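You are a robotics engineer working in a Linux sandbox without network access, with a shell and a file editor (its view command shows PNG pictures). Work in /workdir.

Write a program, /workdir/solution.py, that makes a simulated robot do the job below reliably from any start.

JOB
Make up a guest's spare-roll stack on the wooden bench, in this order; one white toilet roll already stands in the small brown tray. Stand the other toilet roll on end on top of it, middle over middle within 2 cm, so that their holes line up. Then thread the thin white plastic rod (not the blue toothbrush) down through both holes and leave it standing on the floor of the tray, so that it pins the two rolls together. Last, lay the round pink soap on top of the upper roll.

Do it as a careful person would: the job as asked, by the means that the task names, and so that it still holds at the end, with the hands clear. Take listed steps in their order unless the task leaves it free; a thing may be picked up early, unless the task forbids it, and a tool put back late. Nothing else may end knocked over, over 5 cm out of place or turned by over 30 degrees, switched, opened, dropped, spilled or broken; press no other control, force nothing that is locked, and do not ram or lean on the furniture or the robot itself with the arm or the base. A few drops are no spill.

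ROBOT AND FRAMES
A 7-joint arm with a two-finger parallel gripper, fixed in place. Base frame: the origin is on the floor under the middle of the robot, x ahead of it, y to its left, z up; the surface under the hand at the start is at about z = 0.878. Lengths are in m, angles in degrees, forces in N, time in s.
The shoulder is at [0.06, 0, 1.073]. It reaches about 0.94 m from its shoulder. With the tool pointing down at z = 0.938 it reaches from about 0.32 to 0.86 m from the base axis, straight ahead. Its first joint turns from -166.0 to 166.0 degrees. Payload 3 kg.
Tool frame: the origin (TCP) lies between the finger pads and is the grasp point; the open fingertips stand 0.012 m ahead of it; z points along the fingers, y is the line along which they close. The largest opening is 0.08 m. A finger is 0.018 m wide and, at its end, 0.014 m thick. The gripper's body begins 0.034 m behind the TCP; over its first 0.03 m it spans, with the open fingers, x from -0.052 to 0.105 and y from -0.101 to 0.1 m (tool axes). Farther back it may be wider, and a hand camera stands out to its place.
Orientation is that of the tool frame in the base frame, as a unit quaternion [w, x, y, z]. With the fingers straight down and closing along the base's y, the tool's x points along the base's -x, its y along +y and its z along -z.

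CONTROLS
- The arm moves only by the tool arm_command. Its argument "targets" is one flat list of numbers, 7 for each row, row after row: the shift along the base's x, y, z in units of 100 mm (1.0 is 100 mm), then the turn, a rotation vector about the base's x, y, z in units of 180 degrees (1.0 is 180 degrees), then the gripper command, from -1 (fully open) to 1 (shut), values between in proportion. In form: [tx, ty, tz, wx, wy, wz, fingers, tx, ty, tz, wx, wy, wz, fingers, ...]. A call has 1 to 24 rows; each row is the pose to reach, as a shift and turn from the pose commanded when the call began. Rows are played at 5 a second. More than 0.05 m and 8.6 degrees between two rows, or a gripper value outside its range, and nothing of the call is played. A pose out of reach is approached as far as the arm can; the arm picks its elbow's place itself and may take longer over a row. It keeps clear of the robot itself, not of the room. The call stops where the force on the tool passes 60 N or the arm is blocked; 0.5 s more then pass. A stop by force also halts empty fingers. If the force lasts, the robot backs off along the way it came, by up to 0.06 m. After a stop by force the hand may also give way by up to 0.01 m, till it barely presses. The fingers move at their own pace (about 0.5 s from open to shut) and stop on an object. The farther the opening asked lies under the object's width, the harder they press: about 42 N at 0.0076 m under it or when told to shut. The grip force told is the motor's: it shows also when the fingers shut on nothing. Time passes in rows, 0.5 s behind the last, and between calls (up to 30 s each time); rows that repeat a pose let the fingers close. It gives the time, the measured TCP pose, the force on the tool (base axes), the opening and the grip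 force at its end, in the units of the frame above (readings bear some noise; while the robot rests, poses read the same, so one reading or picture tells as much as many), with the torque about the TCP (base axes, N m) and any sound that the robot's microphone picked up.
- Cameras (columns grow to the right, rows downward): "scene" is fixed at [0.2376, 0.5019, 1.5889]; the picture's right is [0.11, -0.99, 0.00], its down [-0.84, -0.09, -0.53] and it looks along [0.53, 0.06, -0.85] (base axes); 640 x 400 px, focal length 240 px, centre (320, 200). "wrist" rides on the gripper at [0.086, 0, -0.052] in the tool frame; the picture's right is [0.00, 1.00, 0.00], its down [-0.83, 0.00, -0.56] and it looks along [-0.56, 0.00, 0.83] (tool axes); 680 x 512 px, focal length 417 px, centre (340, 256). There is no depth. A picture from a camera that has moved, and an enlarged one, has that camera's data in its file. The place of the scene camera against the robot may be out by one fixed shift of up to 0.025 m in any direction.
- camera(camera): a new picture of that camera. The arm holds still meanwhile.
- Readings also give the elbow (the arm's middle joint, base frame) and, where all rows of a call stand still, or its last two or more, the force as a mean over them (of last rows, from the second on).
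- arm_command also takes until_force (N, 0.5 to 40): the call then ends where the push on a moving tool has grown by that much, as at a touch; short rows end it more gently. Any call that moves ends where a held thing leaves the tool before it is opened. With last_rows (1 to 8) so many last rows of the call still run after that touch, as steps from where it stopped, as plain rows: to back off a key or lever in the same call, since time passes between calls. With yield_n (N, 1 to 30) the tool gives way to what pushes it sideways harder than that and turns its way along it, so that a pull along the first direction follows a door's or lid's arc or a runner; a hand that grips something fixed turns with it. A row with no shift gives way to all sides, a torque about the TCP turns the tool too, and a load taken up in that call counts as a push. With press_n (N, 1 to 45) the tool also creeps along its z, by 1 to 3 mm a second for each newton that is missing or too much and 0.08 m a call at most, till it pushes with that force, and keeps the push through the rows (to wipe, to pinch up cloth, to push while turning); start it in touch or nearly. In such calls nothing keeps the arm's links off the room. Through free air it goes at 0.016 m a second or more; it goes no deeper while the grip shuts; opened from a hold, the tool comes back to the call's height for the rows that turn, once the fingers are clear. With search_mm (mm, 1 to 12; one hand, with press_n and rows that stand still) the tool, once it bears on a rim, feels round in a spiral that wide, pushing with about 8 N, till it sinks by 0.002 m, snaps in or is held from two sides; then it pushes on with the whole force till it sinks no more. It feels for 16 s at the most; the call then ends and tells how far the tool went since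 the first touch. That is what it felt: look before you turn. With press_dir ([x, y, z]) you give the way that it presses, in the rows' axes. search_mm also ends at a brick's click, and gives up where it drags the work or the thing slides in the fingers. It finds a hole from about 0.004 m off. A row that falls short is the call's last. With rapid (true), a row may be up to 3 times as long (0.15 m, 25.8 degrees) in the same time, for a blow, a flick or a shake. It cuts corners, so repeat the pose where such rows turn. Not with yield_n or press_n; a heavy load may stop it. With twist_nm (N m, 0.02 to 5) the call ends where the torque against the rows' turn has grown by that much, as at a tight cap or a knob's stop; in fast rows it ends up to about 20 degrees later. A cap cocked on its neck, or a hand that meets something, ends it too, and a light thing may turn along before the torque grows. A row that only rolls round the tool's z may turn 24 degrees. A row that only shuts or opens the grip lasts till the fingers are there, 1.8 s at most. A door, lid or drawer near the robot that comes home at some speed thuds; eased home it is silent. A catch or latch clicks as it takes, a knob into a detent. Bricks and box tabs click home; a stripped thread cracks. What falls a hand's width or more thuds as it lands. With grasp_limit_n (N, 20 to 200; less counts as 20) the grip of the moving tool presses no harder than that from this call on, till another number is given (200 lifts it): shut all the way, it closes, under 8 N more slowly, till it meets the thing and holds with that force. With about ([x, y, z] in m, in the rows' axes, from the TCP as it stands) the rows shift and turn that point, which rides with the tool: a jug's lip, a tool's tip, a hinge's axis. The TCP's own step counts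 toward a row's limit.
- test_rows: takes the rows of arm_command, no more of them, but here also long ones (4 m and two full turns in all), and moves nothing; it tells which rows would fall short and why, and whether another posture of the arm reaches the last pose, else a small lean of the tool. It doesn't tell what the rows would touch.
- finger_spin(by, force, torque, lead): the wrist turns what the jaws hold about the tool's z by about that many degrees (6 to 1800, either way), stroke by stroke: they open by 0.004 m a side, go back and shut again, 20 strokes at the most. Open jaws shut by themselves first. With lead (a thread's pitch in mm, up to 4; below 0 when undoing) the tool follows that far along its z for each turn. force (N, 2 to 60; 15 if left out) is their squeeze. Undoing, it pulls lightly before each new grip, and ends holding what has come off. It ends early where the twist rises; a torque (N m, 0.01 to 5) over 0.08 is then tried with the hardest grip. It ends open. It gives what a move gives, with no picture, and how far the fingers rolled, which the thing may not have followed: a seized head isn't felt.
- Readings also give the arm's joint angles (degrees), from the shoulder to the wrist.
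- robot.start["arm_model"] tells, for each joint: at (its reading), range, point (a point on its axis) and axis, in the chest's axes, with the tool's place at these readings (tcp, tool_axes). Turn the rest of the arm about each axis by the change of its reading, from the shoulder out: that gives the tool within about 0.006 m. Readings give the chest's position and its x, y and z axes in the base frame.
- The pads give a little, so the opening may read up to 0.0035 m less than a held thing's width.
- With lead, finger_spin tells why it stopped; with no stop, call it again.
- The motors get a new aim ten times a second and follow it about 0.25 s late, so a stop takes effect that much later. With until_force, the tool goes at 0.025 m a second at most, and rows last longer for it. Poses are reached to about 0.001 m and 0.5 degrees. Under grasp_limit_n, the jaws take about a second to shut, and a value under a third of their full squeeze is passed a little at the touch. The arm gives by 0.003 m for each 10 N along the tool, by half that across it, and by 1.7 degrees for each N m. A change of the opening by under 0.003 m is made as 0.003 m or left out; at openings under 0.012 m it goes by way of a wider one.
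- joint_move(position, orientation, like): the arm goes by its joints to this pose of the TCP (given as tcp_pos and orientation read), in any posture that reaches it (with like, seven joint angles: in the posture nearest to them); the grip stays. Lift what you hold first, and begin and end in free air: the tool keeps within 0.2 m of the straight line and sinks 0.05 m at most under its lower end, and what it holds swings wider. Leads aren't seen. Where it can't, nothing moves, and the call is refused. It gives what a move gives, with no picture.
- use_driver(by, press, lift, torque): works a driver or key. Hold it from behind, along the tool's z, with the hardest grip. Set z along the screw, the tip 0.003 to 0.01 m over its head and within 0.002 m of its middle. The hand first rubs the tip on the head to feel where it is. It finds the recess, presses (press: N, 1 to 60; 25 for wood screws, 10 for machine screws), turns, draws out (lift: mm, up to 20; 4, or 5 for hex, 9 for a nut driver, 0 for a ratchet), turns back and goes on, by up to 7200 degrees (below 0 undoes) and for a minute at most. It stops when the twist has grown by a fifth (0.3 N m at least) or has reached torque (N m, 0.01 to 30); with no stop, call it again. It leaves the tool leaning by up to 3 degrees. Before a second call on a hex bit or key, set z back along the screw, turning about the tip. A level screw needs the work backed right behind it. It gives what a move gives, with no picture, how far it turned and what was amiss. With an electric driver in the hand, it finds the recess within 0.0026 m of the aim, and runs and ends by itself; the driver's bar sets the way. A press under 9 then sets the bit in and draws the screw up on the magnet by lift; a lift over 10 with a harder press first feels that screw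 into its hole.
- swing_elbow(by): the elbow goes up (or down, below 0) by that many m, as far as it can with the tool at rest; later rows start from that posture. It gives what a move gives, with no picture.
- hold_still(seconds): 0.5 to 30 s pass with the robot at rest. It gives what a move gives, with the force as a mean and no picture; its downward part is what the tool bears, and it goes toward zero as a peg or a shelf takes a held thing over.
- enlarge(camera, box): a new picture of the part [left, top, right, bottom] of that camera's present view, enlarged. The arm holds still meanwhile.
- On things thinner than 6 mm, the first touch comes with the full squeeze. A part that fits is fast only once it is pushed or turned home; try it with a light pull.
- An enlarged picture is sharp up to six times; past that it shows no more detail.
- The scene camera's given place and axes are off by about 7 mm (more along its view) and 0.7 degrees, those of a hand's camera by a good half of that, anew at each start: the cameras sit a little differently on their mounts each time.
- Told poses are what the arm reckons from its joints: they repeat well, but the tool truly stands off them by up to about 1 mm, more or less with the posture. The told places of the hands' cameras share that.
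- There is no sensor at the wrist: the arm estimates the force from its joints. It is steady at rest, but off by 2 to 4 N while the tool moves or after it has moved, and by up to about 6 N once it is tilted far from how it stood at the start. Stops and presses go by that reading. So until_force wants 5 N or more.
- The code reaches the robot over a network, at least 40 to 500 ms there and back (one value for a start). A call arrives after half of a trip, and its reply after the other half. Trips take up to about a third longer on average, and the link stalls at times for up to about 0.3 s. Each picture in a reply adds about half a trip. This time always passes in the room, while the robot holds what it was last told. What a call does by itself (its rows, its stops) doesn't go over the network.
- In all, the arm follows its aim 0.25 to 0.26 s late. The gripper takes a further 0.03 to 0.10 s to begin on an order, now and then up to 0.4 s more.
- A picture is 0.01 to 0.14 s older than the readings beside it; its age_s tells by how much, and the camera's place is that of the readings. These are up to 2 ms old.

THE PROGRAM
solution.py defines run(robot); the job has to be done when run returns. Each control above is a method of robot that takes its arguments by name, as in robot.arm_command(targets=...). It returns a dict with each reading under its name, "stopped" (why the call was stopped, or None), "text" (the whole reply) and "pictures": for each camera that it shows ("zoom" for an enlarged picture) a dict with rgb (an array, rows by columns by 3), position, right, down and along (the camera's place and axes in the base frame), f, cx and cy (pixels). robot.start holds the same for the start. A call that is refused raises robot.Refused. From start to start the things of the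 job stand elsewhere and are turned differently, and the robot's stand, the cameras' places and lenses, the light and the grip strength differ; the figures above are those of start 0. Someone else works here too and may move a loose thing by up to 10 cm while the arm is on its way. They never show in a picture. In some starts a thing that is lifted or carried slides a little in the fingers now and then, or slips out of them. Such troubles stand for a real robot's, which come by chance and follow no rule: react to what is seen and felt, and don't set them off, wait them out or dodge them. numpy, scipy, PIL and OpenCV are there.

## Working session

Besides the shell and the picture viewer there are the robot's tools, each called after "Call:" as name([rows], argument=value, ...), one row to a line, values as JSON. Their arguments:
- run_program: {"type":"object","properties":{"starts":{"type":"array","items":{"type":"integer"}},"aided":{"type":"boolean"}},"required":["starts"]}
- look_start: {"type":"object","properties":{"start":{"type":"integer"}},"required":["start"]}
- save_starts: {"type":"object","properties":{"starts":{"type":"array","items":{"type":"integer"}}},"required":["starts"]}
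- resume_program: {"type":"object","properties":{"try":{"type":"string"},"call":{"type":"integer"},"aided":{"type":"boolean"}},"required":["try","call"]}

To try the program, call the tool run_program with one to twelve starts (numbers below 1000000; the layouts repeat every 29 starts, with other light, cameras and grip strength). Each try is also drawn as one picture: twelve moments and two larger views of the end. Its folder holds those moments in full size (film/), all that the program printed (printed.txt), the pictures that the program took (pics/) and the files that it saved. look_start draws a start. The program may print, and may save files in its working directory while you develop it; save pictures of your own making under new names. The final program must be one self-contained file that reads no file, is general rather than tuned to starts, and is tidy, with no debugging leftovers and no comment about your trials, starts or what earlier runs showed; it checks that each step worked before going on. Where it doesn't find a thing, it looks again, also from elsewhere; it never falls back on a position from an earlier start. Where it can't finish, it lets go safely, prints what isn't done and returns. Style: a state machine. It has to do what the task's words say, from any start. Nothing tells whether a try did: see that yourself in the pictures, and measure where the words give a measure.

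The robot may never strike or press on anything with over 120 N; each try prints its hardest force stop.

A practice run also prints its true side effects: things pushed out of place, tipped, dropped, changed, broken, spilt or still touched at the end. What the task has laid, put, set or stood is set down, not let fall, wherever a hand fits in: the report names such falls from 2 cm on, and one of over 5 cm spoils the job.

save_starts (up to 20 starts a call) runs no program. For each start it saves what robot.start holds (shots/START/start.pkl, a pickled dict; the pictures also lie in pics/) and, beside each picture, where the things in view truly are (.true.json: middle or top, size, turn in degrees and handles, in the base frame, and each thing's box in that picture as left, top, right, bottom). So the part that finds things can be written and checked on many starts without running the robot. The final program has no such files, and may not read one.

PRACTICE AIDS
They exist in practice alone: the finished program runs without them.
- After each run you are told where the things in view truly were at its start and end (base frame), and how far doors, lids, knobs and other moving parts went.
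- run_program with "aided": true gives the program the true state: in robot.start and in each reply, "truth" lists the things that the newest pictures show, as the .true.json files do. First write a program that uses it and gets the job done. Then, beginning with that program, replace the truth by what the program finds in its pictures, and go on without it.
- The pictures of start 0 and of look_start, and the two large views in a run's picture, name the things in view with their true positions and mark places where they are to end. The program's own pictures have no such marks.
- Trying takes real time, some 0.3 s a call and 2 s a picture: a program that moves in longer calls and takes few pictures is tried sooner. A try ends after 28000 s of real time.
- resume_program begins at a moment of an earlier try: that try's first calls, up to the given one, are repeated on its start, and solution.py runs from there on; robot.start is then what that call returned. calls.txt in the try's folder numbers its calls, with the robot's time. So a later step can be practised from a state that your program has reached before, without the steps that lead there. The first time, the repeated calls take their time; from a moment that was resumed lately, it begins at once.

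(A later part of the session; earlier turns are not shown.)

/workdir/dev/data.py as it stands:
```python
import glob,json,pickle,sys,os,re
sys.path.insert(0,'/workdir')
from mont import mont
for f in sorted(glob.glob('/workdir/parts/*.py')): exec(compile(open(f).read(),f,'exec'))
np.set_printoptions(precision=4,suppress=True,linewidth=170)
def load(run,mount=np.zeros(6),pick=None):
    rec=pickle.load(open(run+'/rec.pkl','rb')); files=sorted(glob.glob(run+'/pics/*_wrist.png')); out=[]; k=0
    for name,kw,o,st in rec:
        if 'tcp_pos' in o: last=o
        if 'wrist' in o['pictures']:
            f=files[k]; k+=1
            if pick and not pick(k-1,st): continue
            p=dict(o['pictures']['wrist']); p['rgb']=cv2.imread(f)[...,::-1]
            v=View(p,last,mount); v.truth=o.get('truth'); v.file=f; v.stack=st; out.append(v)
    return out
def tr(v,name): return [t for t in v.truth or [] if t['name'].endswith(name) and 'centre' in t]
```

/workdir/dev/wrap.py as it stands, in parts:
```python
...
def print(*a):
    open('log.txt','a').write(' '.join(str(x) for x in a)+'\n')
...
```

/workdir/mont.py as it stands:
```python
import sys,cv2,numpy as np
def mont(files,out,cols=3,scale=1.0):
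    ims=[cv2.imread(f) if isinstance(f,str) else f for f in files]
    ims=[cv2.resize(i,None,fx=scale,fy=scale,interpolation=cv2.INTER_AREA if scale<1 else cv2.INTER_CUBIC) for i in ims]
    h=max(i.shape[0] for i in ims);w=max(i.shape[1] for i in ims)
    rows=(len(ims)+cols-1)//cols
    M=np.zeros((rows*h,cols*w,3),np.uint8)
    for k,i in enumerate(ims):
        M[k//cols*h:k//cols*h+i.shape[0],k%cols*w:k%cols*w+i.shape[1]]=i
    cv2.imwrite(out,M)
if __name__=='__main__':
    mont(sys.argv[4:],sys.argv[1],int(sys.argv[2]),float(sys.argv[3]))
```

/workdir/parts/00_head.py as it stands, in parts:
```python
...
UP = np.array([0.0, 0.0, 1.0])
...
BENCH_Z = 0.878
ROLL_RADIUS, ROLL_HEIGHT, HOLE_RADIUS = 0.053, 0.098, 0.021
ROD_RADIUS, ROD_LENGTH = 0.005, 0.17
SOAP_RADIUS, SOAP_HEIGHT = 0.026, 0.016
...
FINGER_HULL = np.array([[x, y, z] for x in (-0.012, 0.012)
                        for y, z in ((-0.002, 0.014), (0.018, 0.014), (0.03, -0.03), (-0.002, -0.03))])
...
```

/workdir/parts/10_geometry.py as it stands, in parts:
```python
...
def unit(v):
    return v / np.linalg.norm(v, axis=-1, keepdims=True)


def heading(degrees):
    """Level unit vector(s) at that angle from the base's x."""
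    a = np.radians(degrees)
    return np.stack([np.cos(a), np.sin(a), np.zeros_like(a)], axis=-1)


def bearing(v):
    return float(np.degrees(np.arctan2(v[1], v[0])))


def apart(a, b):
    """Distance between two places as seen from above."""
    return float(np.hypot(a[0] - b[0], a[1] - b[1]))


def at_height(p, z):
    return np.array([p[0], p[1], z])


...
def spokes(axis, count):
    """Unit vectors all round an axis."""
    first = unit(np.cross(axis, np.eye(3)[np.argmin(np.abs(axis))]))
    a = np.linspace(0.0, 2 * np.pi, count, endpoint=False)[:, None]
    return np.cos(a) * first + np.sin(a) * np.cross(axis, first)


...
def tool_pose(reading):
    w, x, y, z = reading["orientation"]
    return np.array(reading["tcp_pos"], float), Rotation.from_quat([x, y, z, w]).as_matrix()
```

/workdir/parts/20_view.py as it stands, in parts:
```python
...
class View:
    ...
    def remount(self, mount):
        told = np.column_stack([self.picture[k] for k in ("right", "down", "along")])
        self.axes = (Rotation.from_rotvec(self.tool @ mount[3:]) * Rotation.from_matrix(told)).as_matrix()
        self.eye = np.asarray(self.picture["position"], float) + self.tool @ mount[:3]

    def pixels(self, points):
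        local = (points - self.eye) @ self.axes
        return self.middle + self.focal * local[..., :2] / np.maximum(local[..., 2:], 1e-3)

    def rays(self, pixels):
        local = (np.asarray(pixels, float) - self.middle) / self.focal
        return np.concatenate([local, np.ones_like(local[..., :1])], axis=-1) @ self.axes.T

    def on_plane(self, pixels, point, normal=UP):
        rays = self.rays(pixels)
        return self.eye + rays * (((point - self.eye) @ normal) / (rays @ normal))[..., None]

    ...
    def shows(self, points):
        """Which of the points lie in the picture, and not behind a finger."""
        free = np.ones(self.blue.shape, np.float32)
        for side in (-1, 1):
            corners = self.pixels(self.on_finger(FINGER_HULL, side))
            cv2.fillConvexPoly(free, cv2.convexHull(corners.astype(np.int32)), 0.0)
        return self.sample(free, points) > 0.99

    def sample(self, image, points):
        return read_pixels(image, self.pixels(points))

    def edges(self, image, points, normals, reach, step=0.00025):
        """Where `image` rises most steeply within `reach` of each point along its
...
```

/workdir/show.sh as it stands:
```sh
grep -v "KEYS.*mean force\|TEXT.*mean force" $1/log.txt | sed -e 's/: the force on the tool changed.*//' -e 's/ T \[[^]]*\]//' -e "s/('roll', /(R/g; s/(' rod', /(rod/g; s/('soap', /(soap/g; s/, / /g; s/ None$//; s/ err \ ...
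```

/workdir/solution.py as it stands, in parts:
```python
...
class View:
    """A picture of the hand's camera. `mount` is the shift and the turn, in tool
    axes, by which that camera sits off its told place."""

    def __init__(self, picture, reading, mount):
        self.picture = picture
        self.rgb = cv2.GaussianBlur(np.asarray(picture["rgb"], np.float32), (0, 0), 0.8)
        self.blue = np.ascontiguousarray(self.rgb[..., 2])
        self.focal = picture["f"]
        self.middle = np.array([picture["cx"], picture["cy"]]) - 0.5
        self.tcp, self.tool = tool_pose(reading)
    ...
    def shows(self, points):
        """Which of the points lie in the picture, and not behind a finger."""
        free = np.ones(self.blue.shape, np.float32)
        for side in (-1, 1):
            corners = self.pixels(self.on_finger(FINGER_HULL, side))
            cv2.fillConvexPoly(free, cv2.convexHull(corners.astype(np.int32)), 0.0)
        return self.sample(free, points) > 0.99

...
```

View /workdir/v/a.png

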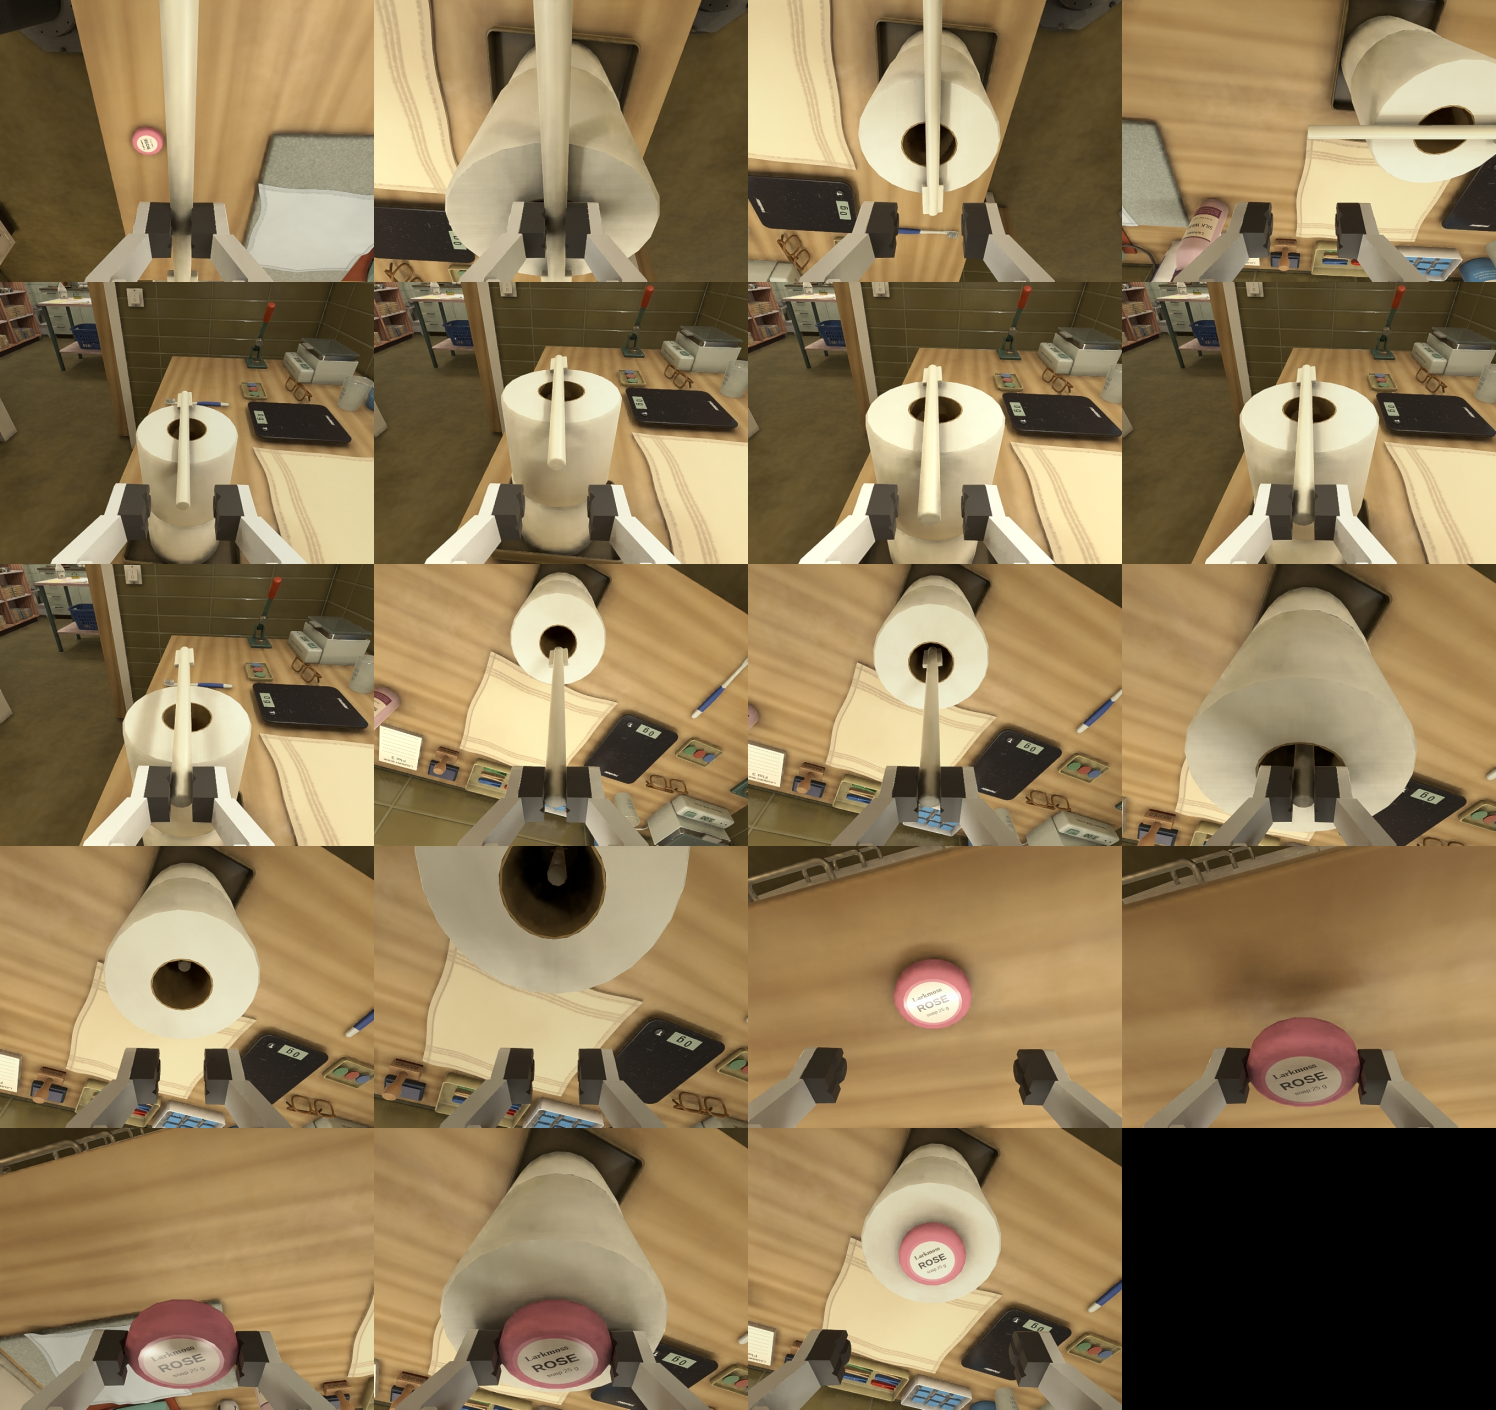

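```bash
cd /workdir; bash show.sh runs/006_start2 200 | sed -n '/^over rod/,/behind/p' | head -30; echo; bash show.sh runs/006_start3 200 | tail -8
```

```text
over rod t=28.2 p [0.491  0.3425 1.1332] F [-0.1  1.4 -0.5] gap 0.0341 0.0 q [53.4 -1.8 -14.8 111.4 -0.3 70.2 83.9]
  TRUTH over rod [(R[0.167 0.677 0.922] -32.0 0) (R[0.319 0.518 0.926] -135.0 0) (rod[0.491 0.343 0.878] -135.0 90) (soap[0.344 0.371 0.881] -175.0 0)]
   KEYS 32.8 {'stopped in row 7': "the force on the tool changed by as much as was asked; the commanded pose now lies on the row's line as far along as the tool got"}
touch t=32.8 p [0.4908 0.343  0.8848] F [ 1.1 -0.8  0. ] gap 0.0341 0.0 q [56.7 17.4 -18.0 127.0 9.1 36.7 77.3] stopped in row 7
grip t=36.4 p [0.4908 0.343  0.8858] F [ 2.2 -0.7 -1. ] gap 0.0085 34.5 q [56.7 17.2 -18.0 127.1 9.1 36.8 77.3]
  TRUTH lift [(R[0.167 0.677 0.922] -32.0 0) (R[0.319 0.518 0.926] -135.0 0) (rod[0.491 0.343 0.908] -135.0 90) (soap[0.344 0.371 0.881] -175.0 0)]
lift t=37.8 p [0.4908 0.3427 0.9165] F [ 0.1 -0.4 -0.9] gap 0.0085 34.5 q [57.2 13.6 -18.8 126.7 6.9 40.5 78.8]
  TRUTH lift [(R[0.167 0.677 0.922] -32.0 0) (R[0.319 0.518 0.926] -135.0 0) (rod[0.491 0.343 1.115] -135.0 90) (soap[0.344 0.371 0.881] -175.0 0)]
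lift t=40.1 p [0.4908 0.3427 1.123 ] F [ 1.3 -2.2 -1.8] gap 0.0085 34.6 q [56.4 -1.5 -17.8 112.5 -0.3 69.0 83.9]
   TEXT 41.4 ['heard: thud' 'stopped in row 4: the held thing left the tool; the commanded pose is now the measured one']
   KEYS 41.4 {'heard': 'thud' 'stopped in row 4': 'the held thing left the tool; the commanded pose is now the measured one'}
lay t=44.6 p [0.3287 0.5072 1.0866] F [ 1.  -1.3  0.6] gap 0.0 41.0 q [65.8 3.8 -3.9 111.5 0.4 64.7 83.6]
  TRUTH lay [(R[0.167 0.677 0.922] -32.0 0) (R[0.319 0.518 0.926] -135.0 0) (rod[0.48 0.359 0.878] -119.0 90) (soap[0.344 0.371 0.881] -175.0 0)]
  TRUTH laid [(R[0.167 0.677 0.922] -32.0 0) (R[0.319 0.518 0.926] -135.0 0) (rod[0.48 0.359 0.878] -119.0 90) (soap[0.344 0.371 0.881] -175.0 0)]
  TRUTH side [(R[0.167 0.677 0.922] -32.0 0) (R[0.319 0.518 0.926] -135.0 0) (rod[0.48 0.359 0.878] -119.0 90) (soap[0.344 0.371 0.881] -175.0 0)]
behind t=55.7 p [0.5659 0.2684 0.9282] F [-2.7  3.6 -0.7] gap 0.03 0.1 q [15.3 49.3 -10.1 87.4 67.4 118.4 35.8]

finger_gap: 0.0093
finger_force: 35.8
joint angles: [41.5 50.4 11.6 26.4 37.3 122.9 41.9]
elbow: [0.2701 0.208 1.212]
out of reach approached as far as the arm can: row 5 (row 5: the arm is stretched; short by 0.008 m and 4.0 degrees)
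joints allow a turn about the tool's z of: [80.0 -250.0]
chest position: [-0.0002 0.0001 1.0732]
chest axes: [[1.0 0.0 0.0] [0.0 1.0 0.0] [0.0 0.0 1.0]]
```

```bash
cd /workdir; cat > parts/30_rolls.py <<'EOF'


# ---------------------------------------------------------------- seeing the rolls

def fit_circle(points):
    """Middle, radius and each point's miss, for points on a level plane."""
    centre = points.mean(axis=0)
    flat = (points - centre)[:, :2]
    x, y, c = np.linalg.lstsq(np.c_[2 * flat, np.ones(len(flat))], (flat ** 2).sum(axis=1), rcond=None)[0]
    radius = np.sqrt(c + x * x + y * y)
    return centre + [x, y, 0.0], radius, np.abs(np.linalg.norm(flat - [x, y], axis=1) - radius)


def standing_rolls(view):
    """Top middles of the rolls that stand on end: dark round holes in bright, even rings."""
    around, tops = spokes(UP, 24), []
    for level in (85, 60, 115, 40, 150, 25):
        dark = (view.blue < level).astype(np.uint8)
        for outline in cv2.findContours(dark, cv2.RETR_LIST, cv2.CHAIN_APPROX_NONE)[0]:
            if not 40 < len(outline) < 1200 or view.rays(outline[:, 0])[:, 2].max() > -0.2:
                continue
            middle, radius, misses = fit_circle(view.on_plane(outline[:, 0], view.eye - UP))
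            top = view.eye + (middle - view.eye) * HOLE_RADIUS / radius
            if misses.mean() > 0.05 * radius or not 0.03 < top[2] - BENCH_Z < 0.26:
                continue
            ring = top + np.concatenate([0.029 * around, 0.044 * around])
            paper = view.sample(view.blue, ring[view.shows(ring)])
            if len(paper) < 30 or any(apart(top, other) < 0.08 for other in tops):
                continue
            dim, bright = np.percentile(paper, [10, 90])
            if dim > 0.65 * bright and view.sample(view.blue, top + 0.013 * around).mean() < 0.5 * dim:
                tops.append(top)
    return tops


def trace_rim(view, top):
    """Pixels on the rim of a roll's hole that lies about `top`, or None if there is none."""
    around, radius = spokes(UP, 48), HOLE_RADIUS
    for reach in (0.012, 0.006, 0.003):
        rim, rise = view.edges(view.blue, top + radius * around, around, reach)
        rim = rim[rise > max(0.3 * np.percentile(rise, 80), 4.0)]
        for _ in range(3):
            if len(rim) < 20:
                return None
            top, radius, misses = fit_circle(rim)
            rim = rim[misses < max(2.5 * np.median(misses), 0.0007)]
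        if abs(radius / HOLE_RADIUS - 1) > 0.25:
            return None
    return view.pixels(rim) if misses.mean() < 0.0007 else None


def rim_misses(sightings, top, radius):
    """By how many millimetres the traced rims miss a level circle."""
    return np.concatenate([1000 * (np.linalg.norm(view.on_plane(rim, top) - top, axis=1) - radius)
                           for view, rim in sightings])
EOF
cat > dev/f4.py <<'EOF'
exec(open('dev/data.py').read())
import time
mounts=pickle.load(open('dev/mounts.pkl','rb'))
def cal(S,top):
    def res(x):
        for v,_ in S: v.remount(x[4:])
        return np.r_[rim_misses(S,x[:3],x[3])/2.5,x[4:7]/0.005,x[7:]/0.006]
    r=least_squares(res,np.r_[top,0.021,np.zeros(6)],x_scale=0.001); return r.x,r.fun[:-6].std()*2.5
sets={'all':range(1,12),'1-3':[1,2,3],'1,3,6,7':[1,3,6,7],'1,3,6,8':[1,3,6,8],'1,3,4,6,7':[1,3,4,6,7],'1,3,6,7,10':[1,3,6,7,10],'1,3,6,9,10':[1,3,6,9,10],'1,3,6,7,9,10':[1,3,6,7,9,10]}
E={k:[] for k in sets}
for run in sorted(mounts):
    vs=load(run); C=np.array(sorted([t['centre'] for t in tr(vs[1],'roll')],key=lambda c:c[2]))+UP*.049
    t=time.time(); det=[standing_rolls(v) for v in vs]
    print(run,len(vs),[[int(1000*min(np.linalg.norm(d-c) for c in C)) for d in D] for D in det],'%.2f'%((time.time()-t)/len(vs)))
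    rims=[trace_rim(v,C[1]) for v in vs]
    for k,idx in sets.items():
        S=[(vs[i],rims[i]) for i in idx if i<len(vs)-1 and rims[i] is not None]
        x,s=cal(S,C[1]); v=vs[1]; v.remount(mounts[run]); P=v.tcp+np.array([[0,0,0.05],[0.06,0,0.05]])@v.tool.T; px=v.pixels(P); v.remount(x[4:]); e=(v.on_plane(px,P[0])-P)@v.tool
        E[k].append(np.r_[(x[:3]-C[1]),x[3]-0.021,e[0,:2],e[1,:2],s/1000]*1000)
for k in E: print(k,'\n',np.mean(E[k],0).round(1),np.std(E[k],0).round(1),np.abs(E[k]).max(0).round(1))
EOF
python3 dev/f4.py
```

```text
runs/007_start1 13 [[36, 30], [9], [], [24, 8], [5], [5], [5], [15, 5], [5], [5], [3], [11, 4], []] 0.01
runs/007_start10 13 [[50, 25], [22, 24], [], [18, 13], [4], [6, 4], [3], [14, 3], [3], [6, 4], [4], [4, 11], []] 0.02
runs/007_start13 13 [[106, 62], [62, 42], [41], [57, 36], [14], [13], [13], [13], [12], [14], [15], [15], []] 0.01
runs/007_start14 13 [[], [27], [], [45, 20], [6], [4], [4], [42, 5], [5], [7], [5], [31, 6], []] 0.01
runs/007_start16 13 [[], [34, 41], [35], [37, 26], [11], [9], [8], [8], [8], [16, 11], [11], [12], []] 0.01
runs/007_start20 13 [[88, 44], [37], [], [41, 28], [12], [18, 9], [7], [27, 10], [7], [13, 9], [11], [11, 27], []] 0.01
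runs/007_start28 13 [[17], [30, 23], [], [33, 21], [9], [7], [5], [22, 5], [6], [9], [8], [17, 8], []] 0.01
runs/007_start36 13 [[77, 40], [28], [], [37, 13], [10], [10], [8], [45, 9], [7], [9], [10], [44, 11], []] 0.01
all 
 [-0.3 -0.1 -0.1 -0.   0.1  0.  -0.  -0.   0.3] [0.6 0.5 0.5 0.1 0.5 0.1 0.1 0.  0. ] [1.7 0.9 0.7 0.2 1.3 0.1 0.4 0.1 0.4]
1-3 
 [ 0.1  5.  -3.2 -0.2 -1.7  1.1 -2.1  0.9  0.2] [2.7 3.9 4.9 0.1 1.6 1.4 1.7 1.4 0. ] [ 3.8 10.5 10.3  0.3  3.7  3.9  5.2  3.6  0.3]
1,3,6,7 
 [-0.2  0.1 -0.7 -0.2  0.7  0.2 -0.   0.1  0.3] [0.6 0.8 2.5 0.1 2.1 0.5 0.8 0.5 0. ] [1.7 1.8 5.8 0.3 4.7 1.  1.4 1.  0.4]
1,3,6,8 
 [-0.3 -0.  -0.2 -0.2  0.4 -0.  -0.2 -0.1  0.4] [0.6 0.5 2.9 0.1 2.6 0.1 0.9 0.2 0. ] [1.7 0.8 5.3 0.3 4.9 0.3 1.6 0.4 0.4]
1,3,4,6,7 
 [-0.2  0.  -0.6 -0.1  0.6  0.2 -0.1  0.2  0.3] [0.6 0.5 1.1 0.1 0.9 0.2 0.3 0.3 0. ] [1.6 1.1 2.6 0.3 1.9 0.5 0.4 0.6 0.4]
1,3,6,7,10 
 [-0.2 -0.   0.  -0.2  0.1  0.  -0.3 -0.   0.3] [0.6 0.5 0.6 0.1 0.6 0.1 0.3 0.2 0. ] [1.7 1.  1.  0.3 0.9 0.2 0.8 0.3 0.4]
1,3,6,9,10 
 [-0.3  0.1 -0.3 -0.2  0.6  0.1 -0.   0.1  0.3] [0.6 0.6 0.7 0.1 0.7 0.2 0.3 0.3 0. ] [1.8 1.1 1.4 0.3 1.8 0.5 0.5 0.6 0.4]
1,3,6,7,9,10 
 [-0.3  0.  -0.2 -0.1  0.4  0.1 -0.1  0.   0.3] [0.6 0.5 0.6 0.1 0.6 0.1 0.2 0.2 0. ] [1.7 1.  1.1 0.3 1.3 0.3 0.6 0.4 0.4]
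```

```bash
cd /workdir; cat > parts/20_view.py <<'EOF'


# ---------------------------------------------------------------- pictures

class View:
    """A picture of the hand's camera. `mount` is the shift and the turn, in tool
    axes, by which that camera sits off its told place."""

    def __init__(self, picture, reading, mount):
        self.picture = picture
        self.focal = picture["f"]
        self.middle = np.array([picture["cx"], picture["cy"]]) - 0.5
        self.tcp, self.tool = tool_pose(reading)
        self.remount(mount)
        rgb = cv2.GaussianBlur(np.asarray(picture["rgb"], np.float32), (0, 0), 0.8) + 4.0
        self.white = rgb.min(axis=2)
        self.pink = np.log(rgb[..., 0] * rgb[..., 2] / rgb[..., 1] ** 2)
        self.blue = np.log(rgb[..., 2] / rgb[..., 0])
        self.free = np.ones_like(self.white)
        for side in (-1, 1):
            finger = (FINGER_HULL + [0.0, reading["finger_gap"] / 2, 0.0]) * [1, side, 1]
            corners = self.pixels(self.tcp + finger @ self.tool.T)
            cv2.fillConvexPoly(self.free, cv2.convexHull(corners.astype(np.int32)), 0.0)

    def remount(self, mount):
        told = np.column_stack([self.picture[k] for k in ("right", "down", "along")])
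        self.axes = (Rotation.from_rotvec(self.tool @ mount[3:]) * Rotation.from_matrix(told)).as_matrix()
        self.eye = np.asarray(self.picture["position"], float) + self.tool @ mount[:3]

    def pixels(self, points):
        local = (points - self.eye) @ self.axes
        return self.middle + self.focal * local[..., :2] / np.maximum(local[..., 2:], 1e-3)

    def on_level(self, pixels, z):
        """The places at height z that are seen at these pixels."""
        local = (np.asarray(pixels, float) - self.middle) / self.focal
        rays = np.concatenate([local, np.ones_like(local[..., :1])], axis=-1) @ self.axes.T
        return self.eye + rays * (z - self.eye[2]) / np.minimum(rays[..., 2:], -0.05)

    def sample(self, image, points):
        """What the image holds where the points are seen; 0 outside it."""
        pixels = self.pixels(points)
        return ndimage.map_coordinates(image, [pixels[..., 1], pixels[..., 0]], order=1)

    def shows(self, points):
        """Which of the points lie in the picture, and not behind a finger."""
        return self.sample(self.free, points) > 0.99

    def flattened(self, image, corner, column, row, cells):
        """The image redrawn on a square grid in space, given by its corner and the
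        steps to the next column and row; NaN where that is out of sight."""
        lens = np.array([[self.focal, 0, self.middle[0]], [0, self.focal, self.middle[1]], [0, 0, 1]])
        mapping = lens @ self.axes.T @ np.column_stack([column, row, corner - self.eye])
        return cv2.warpPerspective(np.where(self.free > 0, image, np.float32("nan")), mapping, (cells, cells),
                                   flags=cv2.INTER_LINEAR | cv2.WARP_INVERSE_MAP, borderValue=np.nan)

    def edges(self, points, normals, reach, step=0.00025):
        """Where the picture whitens most steeply within `reach` of each point along
        its normal, and by how much over a millimetre (0 where that is not in sight)."""
        offsets = np.arange(-reach - 2 * step, reach + 2.5 * step, step)
        normals = np.broadcast_to(normals, points.shape)
        line = points[:, None] + offsets[:, None] * normals[:, None]
        values, seen = self.sample(self.white, line), self.shows(line)
        rise = (values[:, 4:] - values[:, :-4]) * (seen[:, 4:] & seen[:, :-4])
        rows, best = np.arange(len(points)), np.argmax(rise[:, 1:-1], axis=1) + 1
        before, peak, after = rise[rows, best - 1], rise[rows, best], rise[rows, best + 1]
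        shift = np.clip(0.5 * (after - before) / np.maximum(2 * peak - before - after, 1e-6), -1, 1)
        found = points + (offsets[best + 2] + shift * step)[:, None] * normals
        return found, peak * (peak >= np.maximum(before, after)) * seen[:, len(offsets) // 2]


def outlines(mask):
    """Pixel outlines of the mask's patches, but for the tiny and the huge ones."""
    found = cv2.findContours(mask.astype(np.uint8), cv2.RETR_LIST, cv2.CHAIN_APPROX_NONE)[0]
    return [line[:, 0] for line in found if 40 < len(line) < 1200 and cv2.contourArea(line, True) < 0]
EOF
cat > parts/30_rolls.py <<'EOF'


# ---------------------------------------------------------------- seeing the rolls

def fit_circle(points):
    """Middle, radius and each point's miss, for points on a level plane."""
    centre = points.mean(axis=0)
    flat = (points - centre)[:, :2]
    x, y, c = np.linalg.lstsq(np.c_[2 * flat, np.ones(len(flat))], (flat ** 2).sum(axis=1), rcond=None)[0]
    radius = np.sqrt(c + x * x + y * y)
    return centre + [x, y, 0.0], radius, np.abs(np.linalg.norm(flat - [x, y], axis=1) - radius)


def standing_rolls(view, z):
    """Top middles, near height z, of rolls on end: dark round holes in bright, even rings."""
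    around, tops = spokes(UP, 24), []
    for level in (85, 60, 115, 40, 150, 25):
        for outline in outlines(view.white < level):
            top, radius, misses = fit_circle(view.on_level(outline, z))
            if misses.mean() > 0.05 * radius or abs(radius / HOLE_RADIUS - 1) > 0.22:
                continue
            ring = top + np.concatenate([0.029 * around, 0.044 * around])
            paper = view.sample(view.white, ring[view.shows(ring)])
            if len(paper) < 30 or any(apart(top, other) < ROLL_RADIUS for other in tops):
                continue
            dim, bright = np.percentile(paper, [10, 90])
            if dim > 0.6 * bright and view.sample(view.white, top + 0.013 * around).mean() < 0.5 * dim:
                tops.append(top)
    return tops


def trace_rim(view, top):
    """Pixels on the rim of a roll's hole that lies about `top`, or None if there is none."""
    around, radius = spokes(UP, 48), HOLE_RADIUS
    for reach in (0.012, 0.006, 0.003):
        rim, rise = view.edges(top + radius * around, around, reach)
        rim = rim[rise > max(0.3 * np.percentile(rise, 80), 4.0)]
        for _ in range(3):
            if len(rim) < 20:
                return None
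            top, radius, misses = fit_circle(rim)
            rim = rim[misses < max(2.5 * np.median(misses), 0.0007)]
        if abs(radius / HOLE_RADIUS - 1) > 0.25:
            return None
    return view.pixels(rim) if misses.mean() < 0.0007 else None


def rim_misses(sightings, top, radius):
    """By how many millimetres the traced rims miss a level circle."""
    return np.concatenate([1000 * (np.linalg.norm(view.on_level(rim, top[2]) - top, axis=1) - radius)
                           for view, rim in sightings])
EOF
cat > parts/35_rod.py <<'EOF'


# ---------------------------------------------------------------- seeing the rod and the soap

@dataclass
class Rod:
    """The rod lying level; `along` points from its round butt to its flat paddle."""
    middle: np.ndarray
    along: np.ndarray
    length: float

    @property
    def butt(self):
        return self.middle - self.along * self.length / 2


@dataclass
class Soap:
    middle: np.ndarray
    radius: float


def white_lines(view, about, reach, headings, cell=0.0015):
    """(middle, direction) of level, thin white lines within reach of a place, plainest first."""
    shade, flank, lines = np.log(view.white), round(1.5 * ROD_RADIUS / cell), []
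    for angle in headings:
        along, across = heading(angle), heading(angle + 90.0)
        corner = about - reach * (along + across)
        plan = view.flattened(shade, corner, cell * along, cell * across, round(2 * reach / cell))
        ridge = plan[flank:-flank] - np.maximum(plan[2 * flank:], plan[:-2 * flank])
        ridge = cv2.blur(np.clip(np.nan_to_num(ridge), -0.1, 0.4), (round(0.75 * ROD_LENGTH / cell), 3),
                         borderType=cv2.BORDER_CONSTANT)
        _, strength, _, (column, row) = cv2.minMaxLoc(ridge)
        lines.append((strength, corner + cell * (column * along + (row + flank) * across), along))
    return [line[1:] for line in sorted(lines, key=lambda line: -line[0]) if line[0] > 0.06]


def trace_shaft(view, middle, along):
    """A white line's middle and direction, set right by its two edges; None without them."""
    steps = np.linspace(-0.06, 0.06, 61)
    for reach in (0.004, 0.002):
        across, line = np.cross(UP, along), middle + steps[:, None] * along
        left, left_rise = view.edges(line + ROD_RADIUS * across, -across, reach)
        right, right_rise = view.edges(line - ROD_RADIUS * across, across, reach)
        weights = np.clip(np.minimum(left_rise, right_rise), 0.0, 30.0)
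        if np.count_nonzero(weights > 2.0) < 15:
            return None
        slope, shift = np.polyfit(steps, ((left + right) / 2 - line) @ across, 1, w=weights)
        middle, along = middle + shift * across, unit(along + slope * across)
    return middle, along


def trace_rod(view, middle, along):
    """The rod, if the white line has its length, a paddle at one end and no blue on it."""
    steps = np.arange(-0.13, 0.13, 0.001)

    def strip(image, *offsets):
        points = middle + steps[:, None, None] * along + np.multiply.outer(offsets, np.cross(UP, along))
        return np.where(view.shows(points), view.sample(image, points), np.nan).mean(axis=1)

    shade = np.log(view.white)
    core = strip(shade, -0.002, 0.0, 0.002)
    rise = np.nan_to_num(ndimage.gaussian_filter1d(core, 1.0, order=1))
    span = steps[None, :] - steps[:, None]
    fitting = np.abs(span / ROD_LENGTH - 1) < 0.12
    ends = np.sqrt(np.outer(np.maximum(rise, 0), np.maximum(-rise, 0))) * fitting
    first, last = np.unravel_index(np.argmax(ends), ends.shape)
    if ends[first, last] < 0.025 or np.isnan(core[first:last]).any():
        return None
    ridge = (core - np.fmax(strip(shade, -0.0075), strip(shade, 0.0075)))[first:last]
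    blue = strip(view.blue, 0.0)[first:last]
    if np.mean(ridge[40:-40] > 0.03) < 0.8 or np.mean(blue > np.percentile(blue, 20) + 0.5) > 0.1:
        return None
    slimmer = np.mean(ridge[5:30]) - np.mean(ridge[-30:-5])
    if not abs(slimmer) > 0.25 * np.median(ridge):
        return None
    return Rod(middle + along * (steps[first] + steps[last]) / 2, along * np.sign(slimmer), span[first, last])


def find_rod(view, about, reach):
    """The rod, if it lies within reach of a place and at its height."""
    for line in white_lines(view, about, reach, np.arange(0.0, 180.0, 3.0))[:15]:
        shaft = trace_shaft(view, *line)
        rod = shaft and trace_rod(view, *shaft)
        if rod:
            return rod
    return None


def find_soap(view, about, reach):
    """The soap, if it lies within reach of a place and at its height: the pinkest disc of its size."""
    pink = cv2.GaussianBlur(view.pink, (0, 0), 1.0)
    pink -= np.median(pink[view.white > np.median(view.white)])
    best, pinkest = None, 0.4
    for level in (0.35, 0.5, 0.65):
        for outline in outlines(pink > level):
            edge = view.on_level(outline, about[2])[:, :2].astype(np.float32)
            centre, sides, _ = cv2.fitEllipse(1000 * edge)
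            middle, radius = at_height(np.array(centre) / 1000, about[2]), min(sides) / 2000
            if apart(middle, about) > reach or abs(radius / SOAP_RADIUS - 1) > 0.25:
                continue
            if fit_circle(np.c_[edge, np.zeros(len(edge))])[2].mean() > 0.11 * radius:
                continue
            inside, outside = (view.sample(pink, middle + k * radius * spokes(UP, 24)) for k in (0.85, 1.5))
            contrast = np.median(inside) - np.median(outside)
            if contrast > pinkest:
                best, pinkest = Soap(middle, radius), contrast
    return best
EOF
cat >> dev/data.py <<'EOF'
def shot(s):
    st=pickle.load(open(f'/workdir/shots/{s}/start.pkl','rb')); v=View(st['pictures']['wrist'],st,np.zeros(6))
    v.file=glob.glob(f'/workdir/shots/{s}/pics/*wrist.png')[0]; T=json.load(open(v.file.replace('.png','.true.json'))); v.truth=T if isinstance(T,list) else T.get('things'); return v
EOF
cat > dev/f5.py <<'EOF'
exec(open('dev/data.py').read())
import time
mounts=pickle.load(open('dev/mounts.pkl','rb'))
def test(v,zb):
    about=v.on_level([340,256],zb+0.005); o=''
    r=find_rod(v,about,0.4); T=tr(v,'rod')
    vis=T and v.shows(np.array(T[0]['centre'])+np.outer(np.linspace(-.09,.09,9),heading(T[0]['yaw']+90))).all() and T[0]['centre'][2]<0.91
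    if r and T: e=(r.middle-T[0]['centre'])*1000; o+=' rod(%.0f,%.0f,%.0f°,L%.0f)'%(e@r.along,np.cross(r.along,e)[2],(bearing(r.along)-T[0]['yaw']-90+180)%360-180,r.length*1000)
    elif r: o+=' FALSEROD'
    elif vis: o+=' MISSROD'
    s=find_soap(v,about+UP*0.003,0.5); T=tr(v,'soap')
    vis=T and v.shows(np.array(T[0]['centre'])+0.03*spokes(UP,8)).all() and T[0]['centre'][2]<0.91
    if s and T: o+=' soap(%.0f,D%.0f)'%(apart(s.middle,T[0]['centre'])*1000,2000*s.radius-1000*T[0]['size'][0])
    elif s: o+=' FALSESOAP'
    elif vis: o+=' MISSSOAP'
    return o
for run in sorted(mounts):
    vs=load(run,mounts[run]); zb=min(t['centre'][2] for t in tr(vs[1],'roll'))-0.049; t=time.time()
    print(run[5:],*['%d:%s'%(k,o) for k,v in enumerate(vs) if (o:=test(v,zb))],'%.2f'%((time.time()-t)/len(vs)))
print(*['%d:%s'%(k,o) for k in range(40) if (o:=test(shot(k),0.88))])
EOF
python3 dev/f5.py
```

```text
007_start1 0: rod(3,3,-1°,L170) MISSSOAP 1: rod(0,0,0°,L171) 2: rod(-0,0,0°,L172) soap(1,D-1) 10: rod(-329,-681,-88°,L166) 11: rod(265,502,90°,L187) 0.19
007_start10 0: rod(4,5,0°,L172) MISSSOAP 1: rod(1,2,0°,L172) soap(1,D-1) 2: rod(0,1,0°,L172) soap(1,D-1) 6: MISSSOAP 7: rod(254,499,90°,L167) 10: rod(-748,-296,-44°,L186) 11: rod(257,500,90°,L181) 0.18
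007_start13 0: rod(4,0,-1°,L172) MISSSOAP 1: rod(1,1,-0°,L172) soap(1,D-2) 2: rod(0,0,-0°,L171) soap(1,D-2) 7: rod(246,507,90°,L166) 11: rod(252,502,90°,L162) 0.19
007_start14 0: rod(0,-1,0°,L172) soap(1,D0) 1: rod(2,-3,0°,L172) soap(2,D0) 2: rod(-0,-1,0°,L172) soap(1,D-1) 3: soap(2,D0) 6: soap(2,D-0) 7: rod(220,507,87°,L155) 8: soap(3,D-1) 0.20
007_start16 0: rod(-1,0,-0°,L171) MISSSOAP 1: rod(1,0,-0°,L172) MISSSOAP 2: rod(0,0,-0°,L171) MISSSOAP 3: rod(710,258,174°,L156) 4: soap(1,D-2) 6: MISSSOAP 11: rod(249,504,89°,L171) 0.18
007_start20 0: rod(1,-1,-0°,L172) MISSSOAP 1: rod(-2,-0,-0°,L171) soap(2,D-2) 2: rod(-2,-1,0°,L172) MISSSOAP 7: rod(243,505,89°,L169) 11: rod(247,505,89°,L163) 0.19
007_start28 0: rod(1,0,-0°,L170) soap(1,D-1) 1: rod(-1,0,-0°,L171) soap(1,D-0) 2: rod(-1,0,-0°,L171) soap(1,D-0) 3: rod(672,246,174°,L150) soap(1,D-0) 6: soap(2,D-4) 7: rod(237,507,89°,L160) 8: MISSSOAP 9: soap(0,D-0) 11: rod(253,500,90°,L160) 0.19
007_start36 0: rod(4,1,-1°,L173) 1: rod(0,0,-0°,L171) soap(1,D-0) 2: rod(-1,1,-0°,L172) soap(1,D-1) 0.20
0: rod(3,1,0°,L170) soap(4,D-1) 1: rod(8,6,-1°,L172) MISSSOAP 2: rod(-5,-5,-0°,L168) soap(6,D-2) 3: rod(3,6,-1°,L172) MISSSOAP 4: rod(2,7,0°,L173) soap(8,D-2) 5: rod(1,-0,-0°,L170) MISSSOAP 6: rod(3,4,0°,L172) soap(5,D-2) 7: rod(1,-1,-1°,L168) soap(2,D-1) 8: rod(-4,235,-168°,L154) MISSSOAP 9: rod(18,15,0°,L179) MISSSOAP 10: rod(20,24,0°,L179) MISSSOAP 11: rod(6,3,0°,L174) MISSSOAP 12: rod(-4,-8,0°,L170) soap(10,D-1) 13: rod(-6,-1,-1°,L168) MISSSOAP 14: rod(-6,3,1°,L168) soap(7,D-1) 15: rod(11,5,1°,L152) soap(5,D-2) 16: rod(5,2,-0°,L171) MISSSOAP 17: rod(3,6,0°,L173) MISSSOAP 18: rod(-2,3,0°,L170) 19: rod(-0,-4,0°,L171) MISSSOAP 20: rod(7,12,0°,L174) MISSSOAP 21: rod(-1,-0,0°,L173) soap(2,D-0) 22: rod(8,13,2°,L177) MISSSOAP 23: rod(-7,-11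,1°,L168) MISSSOAP 24: MISSSOAP 25: rod(-1,2,0°,L173) MISSSOAP 26: rod(-7,1,-1°,L170) MISSSOAP 27: rod(2,3,0°,L170) soap(9,D-3) 28: rod(11,5,0°,L175) soap(8,D0) 29: rod(-3,1,0°,L170) soap(5,D-2) 30: rod(4,3,0°,L170) MISSSOAP 31: rod(-2,-2,0°,L170) MISSSOAP 32: rod(-0,-3,-1°,L171) soap(3,D-0) 33: rod(1,15,0°,L173) MISSSOAP 34: rod(12,11,-0°,L177) MISSSOAP 35: rod(-8,1,0°,L172) MISSSOAP 36: rod(0,6,-0°,L173) 37: rod(-1,-6,-0°,L170) MISSSOAP 38: rod(3,2,0°,L178) soap(6,D1) 39: rod(7,8,-0°,L173) MISSSOAP
```

```bash
cd /workdir; cat > dev/f6.py <<'EOF'
exec(open('dev/data.py').read())
mounts=pickle.load(open('dev/mounts.pkl','rb'))
ims=[]
def show(v,zb=0.88):
    about=v.on_level([340,256],zb+0.005); r=find_rod(v,about,0.4); im=np.ascontiguousarray(v.picture['rgb'][...,::-1])
    if r: a,b=v.pixels(np.array([r.butt,r.butt+r.along*r.length])).astype(int); cv2.circle(im,tuple(a),5,(0,255,0),1); cv2.circle(im,tuple(b),5,(0,0,255),1)
    ims.append(im)
    pink = cv2.GaussianBlur(v.pink, (0, 0), 1.0); m=np.median(pink[v.white > np.median(v.white)]); print(m)
    ims.append(cv2.applyColorMap(np.clip((pink-m)*255,0,255).astype(np.uint8),cv2.COLORMAP_JET))
for run,k in (('runs/007_start10',7),('runs/007_start16',3),('runs/007_start16',2)): show(load(run,mounts[run])[k])
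for s in (8,15,24): show(shot(s))
mont(ims,'v/a.png',4,0.6)
EOF
python3 dev/f6.py
```

```text
-0.09528027
0.040430672
0.04249041
-0.07700382
-0.07967042
-0.19532526
```

View /workdir/v/a.png

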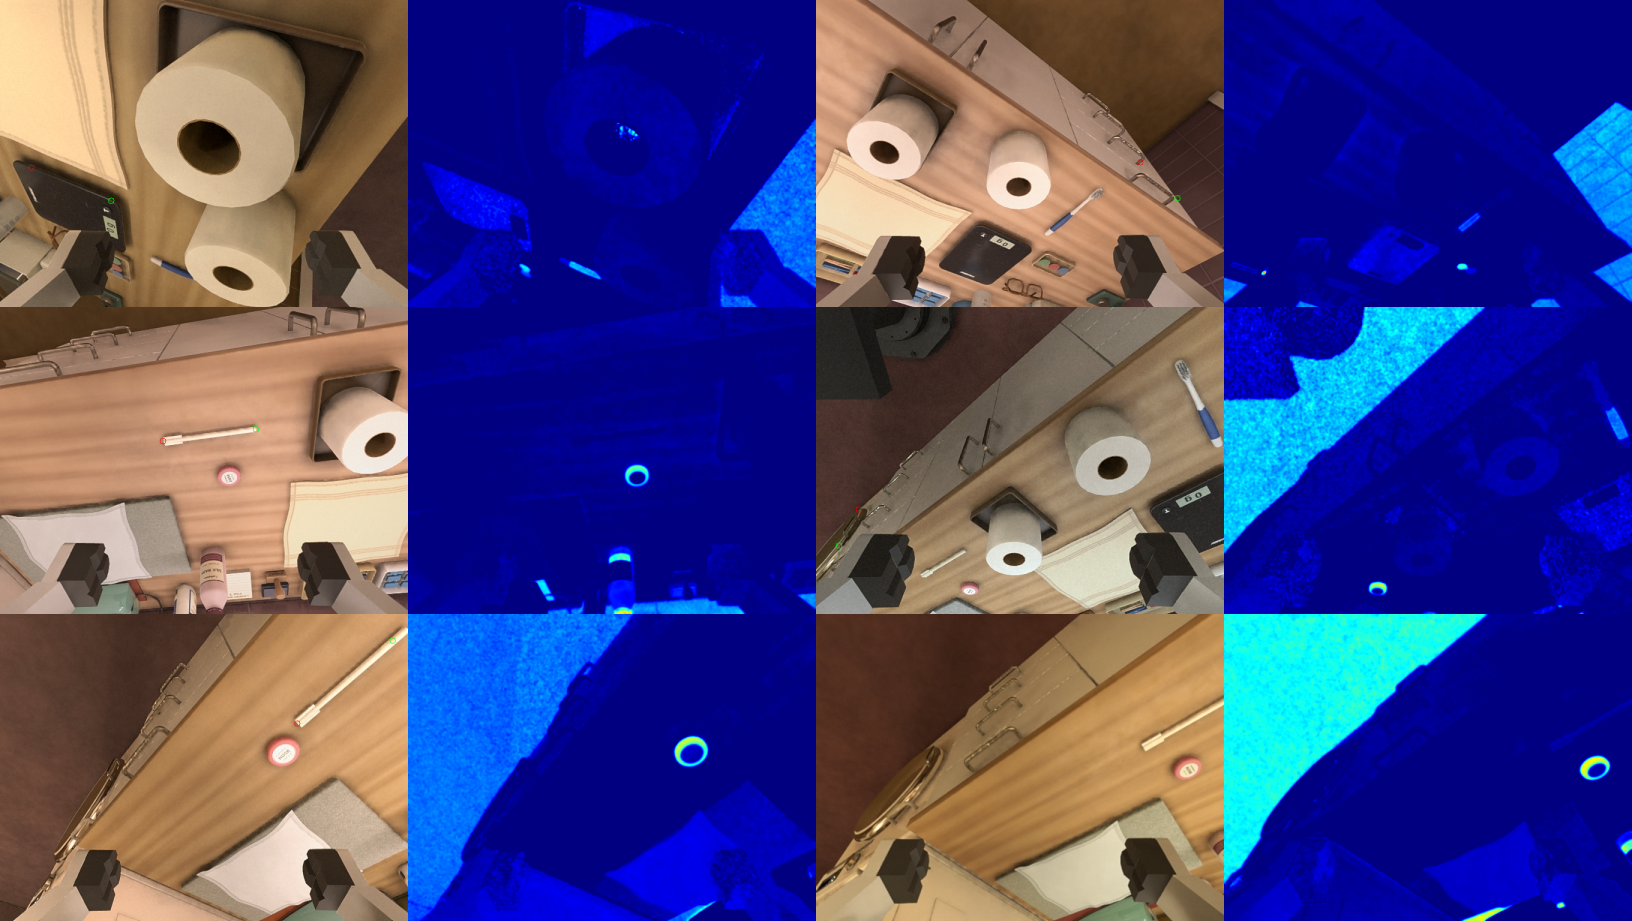

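```bash
cd /workdir; python3 - <<'EOF'
s=open('parts/35_rod.py').read()
i=s.index('def trace_rod'); 
s=s[:i]+'''def trace_rod(view, middle, along):
    """The rod, if the white line has its length, a paddle at one end and no blue on it."""
    steps = np.arange(-0.13, 0.13, 0.001)

    def strip(image, *offsets):
        points = middle + steps[:, None, None] * along + np.multiply.outer(offsets, np.cross(UP, along))
        return np.where(view.shows(points), view.sample(image, points), np.nan).mean(axis=1)

    shade = np.log(view.white)
    core = strip(shade, -0.002, 0.0, 0.002)
    rise = np.nan_to_num(ndimage.gaussian_filter1d(core, 1.0, order=1))
    span = steps[None, :] - steps[:, None]
    ends = np.outer(np.maximum(rise, 0), np.maximum(-rise, 0)) * (np.abs(span / ROD_LENGTH - 1) < 0.12)
    first, last = np.unravel_index(np.argmax(ends), ends.shape)
    if ends.max() == 0 or not core[first:last].mean() > np.percentile(shade, 90) - 0.5:
        return None
    ridge = (core - np.fmax(strip(shade, -0.0075), strip(shade, 0.0075)))[first:last]
    contrast, slimmer = np.median(ridge), np.mean(ridge[5:30]) - np.mean(ridge[-30:-5])
    blue = strip(view.blue, 0.0)[first:last]
    unbroken = np.mean(ridge[40:-40] > 0.03) > 0.8
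    ended = min(rise[first], -rise[last]) > 0.04 * contrast
    if unbroken and ended and abs(slimmer) > 0.25 * contrast and np.ptp(np.percentile(blue, [10, 90])) < 0.5:
        return Rod(middle + along * (steps[first] + steps[last]) / 2, along * np.sign(slimmer), span[first, last])
    return None


def find_rod(view, about, reach):
    """The rod, if it lies within reach of a place and at its height."""
    for line in white_lines(view, about, reach, np.arange(0.0, 180.0, 3.0))[:15]:
        shaft = trace_shaft(view, *line)
        rod = shaft and trace_rod(view, *shaft)
        if rod:
            return rod
    return None


def find_soap(view, about, reach):
    """The soap, if it lies within reach of a place and at its height: the pinkest disc of its size."""
    pink = view.pink - np.median(view.pink[view.white > np.median(view.white)])
    best, pinkest = None, 0.35
    for level in (0.25, 0.4, 0.55):
        for outline in outlines(pink > level):
            hull = cv2.convexHull(1000 * view.on_level(outline, about[2])[:, :2].astype(np.float32))
            moments, sides = cv2.moments(hull), cv2.minAreaRect(hull)[1]
            radius = min(sides) / 2000
            if abs(radius / SOAP_RADIUS - 1) > 0.3 or max(sides) > 1.45 * min(sides):
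                continue
            middle = at_height(np.array([moments["m10"], moments["m01"]]) / (1000 * moments["m00"]), about[2])
            rim, surround = (middle + k * radius * spokes(UP, 24) for k in (0.85, 1.5))
            contrast = np.percentile(view.sample(pink, rim), 60) - np.percentile(view.sample(pink, surround), 75)
            oval = abs(moments["m00"] / np.prod(sides) - np.pi / 4) < 0.05
            if oval and contrast > pinkest and apart(middle, about) < reach and view.shows(rim).all():
                best, pinkest = Soap(middle, radius), contrast + 0.1
    return best
'''
open('parts/35_rod.py','w').write(s)
EOF
sed -i 's/find_rod(v,about,0.4)/find_rod(v,about,0.3)/' dev/f5.py; python3 dev/f5.py
```

```text
007_start1 0: rod(3,3,-1°,L170) MISSSOAP 1: rod(1,0,0°,L171) soap(6,D-11) 2: rod(-0,0,0°,L172) soap(1,D1) 0.12
007_start10 0: rod(4,5,0°,L172) MISSSOAP 1: rod(1,2,0°,L172) soap(1,D1) 2: rod(0,1,0°,L171) soap(1,D0) 3: soap(5,D-11) 6: soap(2,D0) 0.13
007_start13 0: rod(4,0,-1°,L171) MISSSOAP 1: rod(1,0,-0°,L172) soap(1,D-0) 2: rod(0,0,-0°,L172) soap(1,D-0) 9: soap(329,D-9) 0.12
007_start14 0: rod(1,-1,0°,L172) soap(1,D1) 1: rod(1,-3,0°,L172) soap(1,D2) 2: rod(-0,-1,0°,L172) soap(1,D2) 3: soap(2,D2) 6: soap(2,D1) 8: soap(3,D-1) 0.13
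007_start16 0: rod(-1,0,-0°,L172) soap(1,D-0) 1: rod(1,0,-1°,L171) soap(0,D-0) 2: rod(0,0,-0°,L171) soap(1,D-2) 4: soap(1,D-1) 6: soap(1,D0) 0.12
007_start20 0: rod(1,-0,0°,L172) MISSSOAP 1: rod(-2,-0,-0°,L171) soap(2,D-0) 2: rod(-2,-1,0°,L171) soap(1,D-1) 0.13
007_start28 0: rod(1,0,-0°,L171) soap(1,D2) 1: rod(-1,0,-0°,L170) soap(1,D2) 2: rod(-1,0,-0°,L171) soap(1,D1) 3: soap(1,D1) 6: soap(2,D-2) 8: soap(7,D-11) 0.12
007_start36 0: MISSROD 1: rod(-0,0,-0°,L171) soap(1,D1) 2: rod(-1,1,-0°,L172) soap(1,D1) 0.13
0: rod(3,1,0°,L170) soap(4,D0) 1: rod(8,6,-1°,L172) MISSSOAP 2: rod(-5,-5,-0°,L167) soap(6,D-1) 3: rod(3,5,-1°,L172) soap(3,D4) 4: rod(2,7,0°,L173) soap(8,D1) 5: rod(1,-0,-0°,L170) soap(3,D-0) 6: rod(3,4,0°,L172) soap(5,D-0) 7: rod(1,-1,-1°,L168) soap(2,D0) 8: MISSSOAP 9: rod(17,15,0°,L179) soap(20,D3) 10: rod(19,23,0°,L179) soap(19,D-13) 11: rod(6,3,1°,L174) soap(4,D-2) 12: rod(-5,-8,0°,L170) soap(10,D1) 13: rod(-6,-1,-1°,L168) MISSSOAP 14: rod(-6,3,1°,L168) soap(7,D0) 15: soap(6,D-0) 16: rod(4,2,-0°,L171) soap(6,D-0) 17: rod(3,6,0°,L173) soap(6,D0) 18: rod(-2,3,0°,L170) 19: rod(0,-4,0°,L171) soap(5,D-2) 20: rod(7,12,0°,L175) MISSSOAP 21: rod(-1,-0,0°,L173) soap(2,D2) 22: rod(8,14,-0°,L176) MISSSOAP 23: rod(-6,-11,1°,L168) soap(17,D-2) 24: soap(1,D0) 25: rod(-1,2,0°,L173) soap(3,D-2) 26: MISSROD MISSSOAP 27: rod(2,3,0°,L171) soap(3,D-1) 28: rod(11,5,0°,L174) soap(8,D3) 29: rod(-3,1,0°,L170) soap(5,D-0) 30: rod(4,3,0°,L170) soap(4,D-0) 31: MISSROD soap(5,D-1) 32: rod(-0,-3,-1°,L171) soap(3,D1) 33: rod(1,15,1°,L174) soap(15,D1) 34: rod(12,11,-0°,L176) soap(16,D2) 35: MISSROD soap(8,D-1) 36: rod(74,-643,-90°,L150) 37: rod(-1,-6,-0°,L170) soap(10,D-3) 38: rod(3,2,0°,L178) soap(7,D2) 39: rod(7,8,0°,L173) soap(8,D-0)
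```

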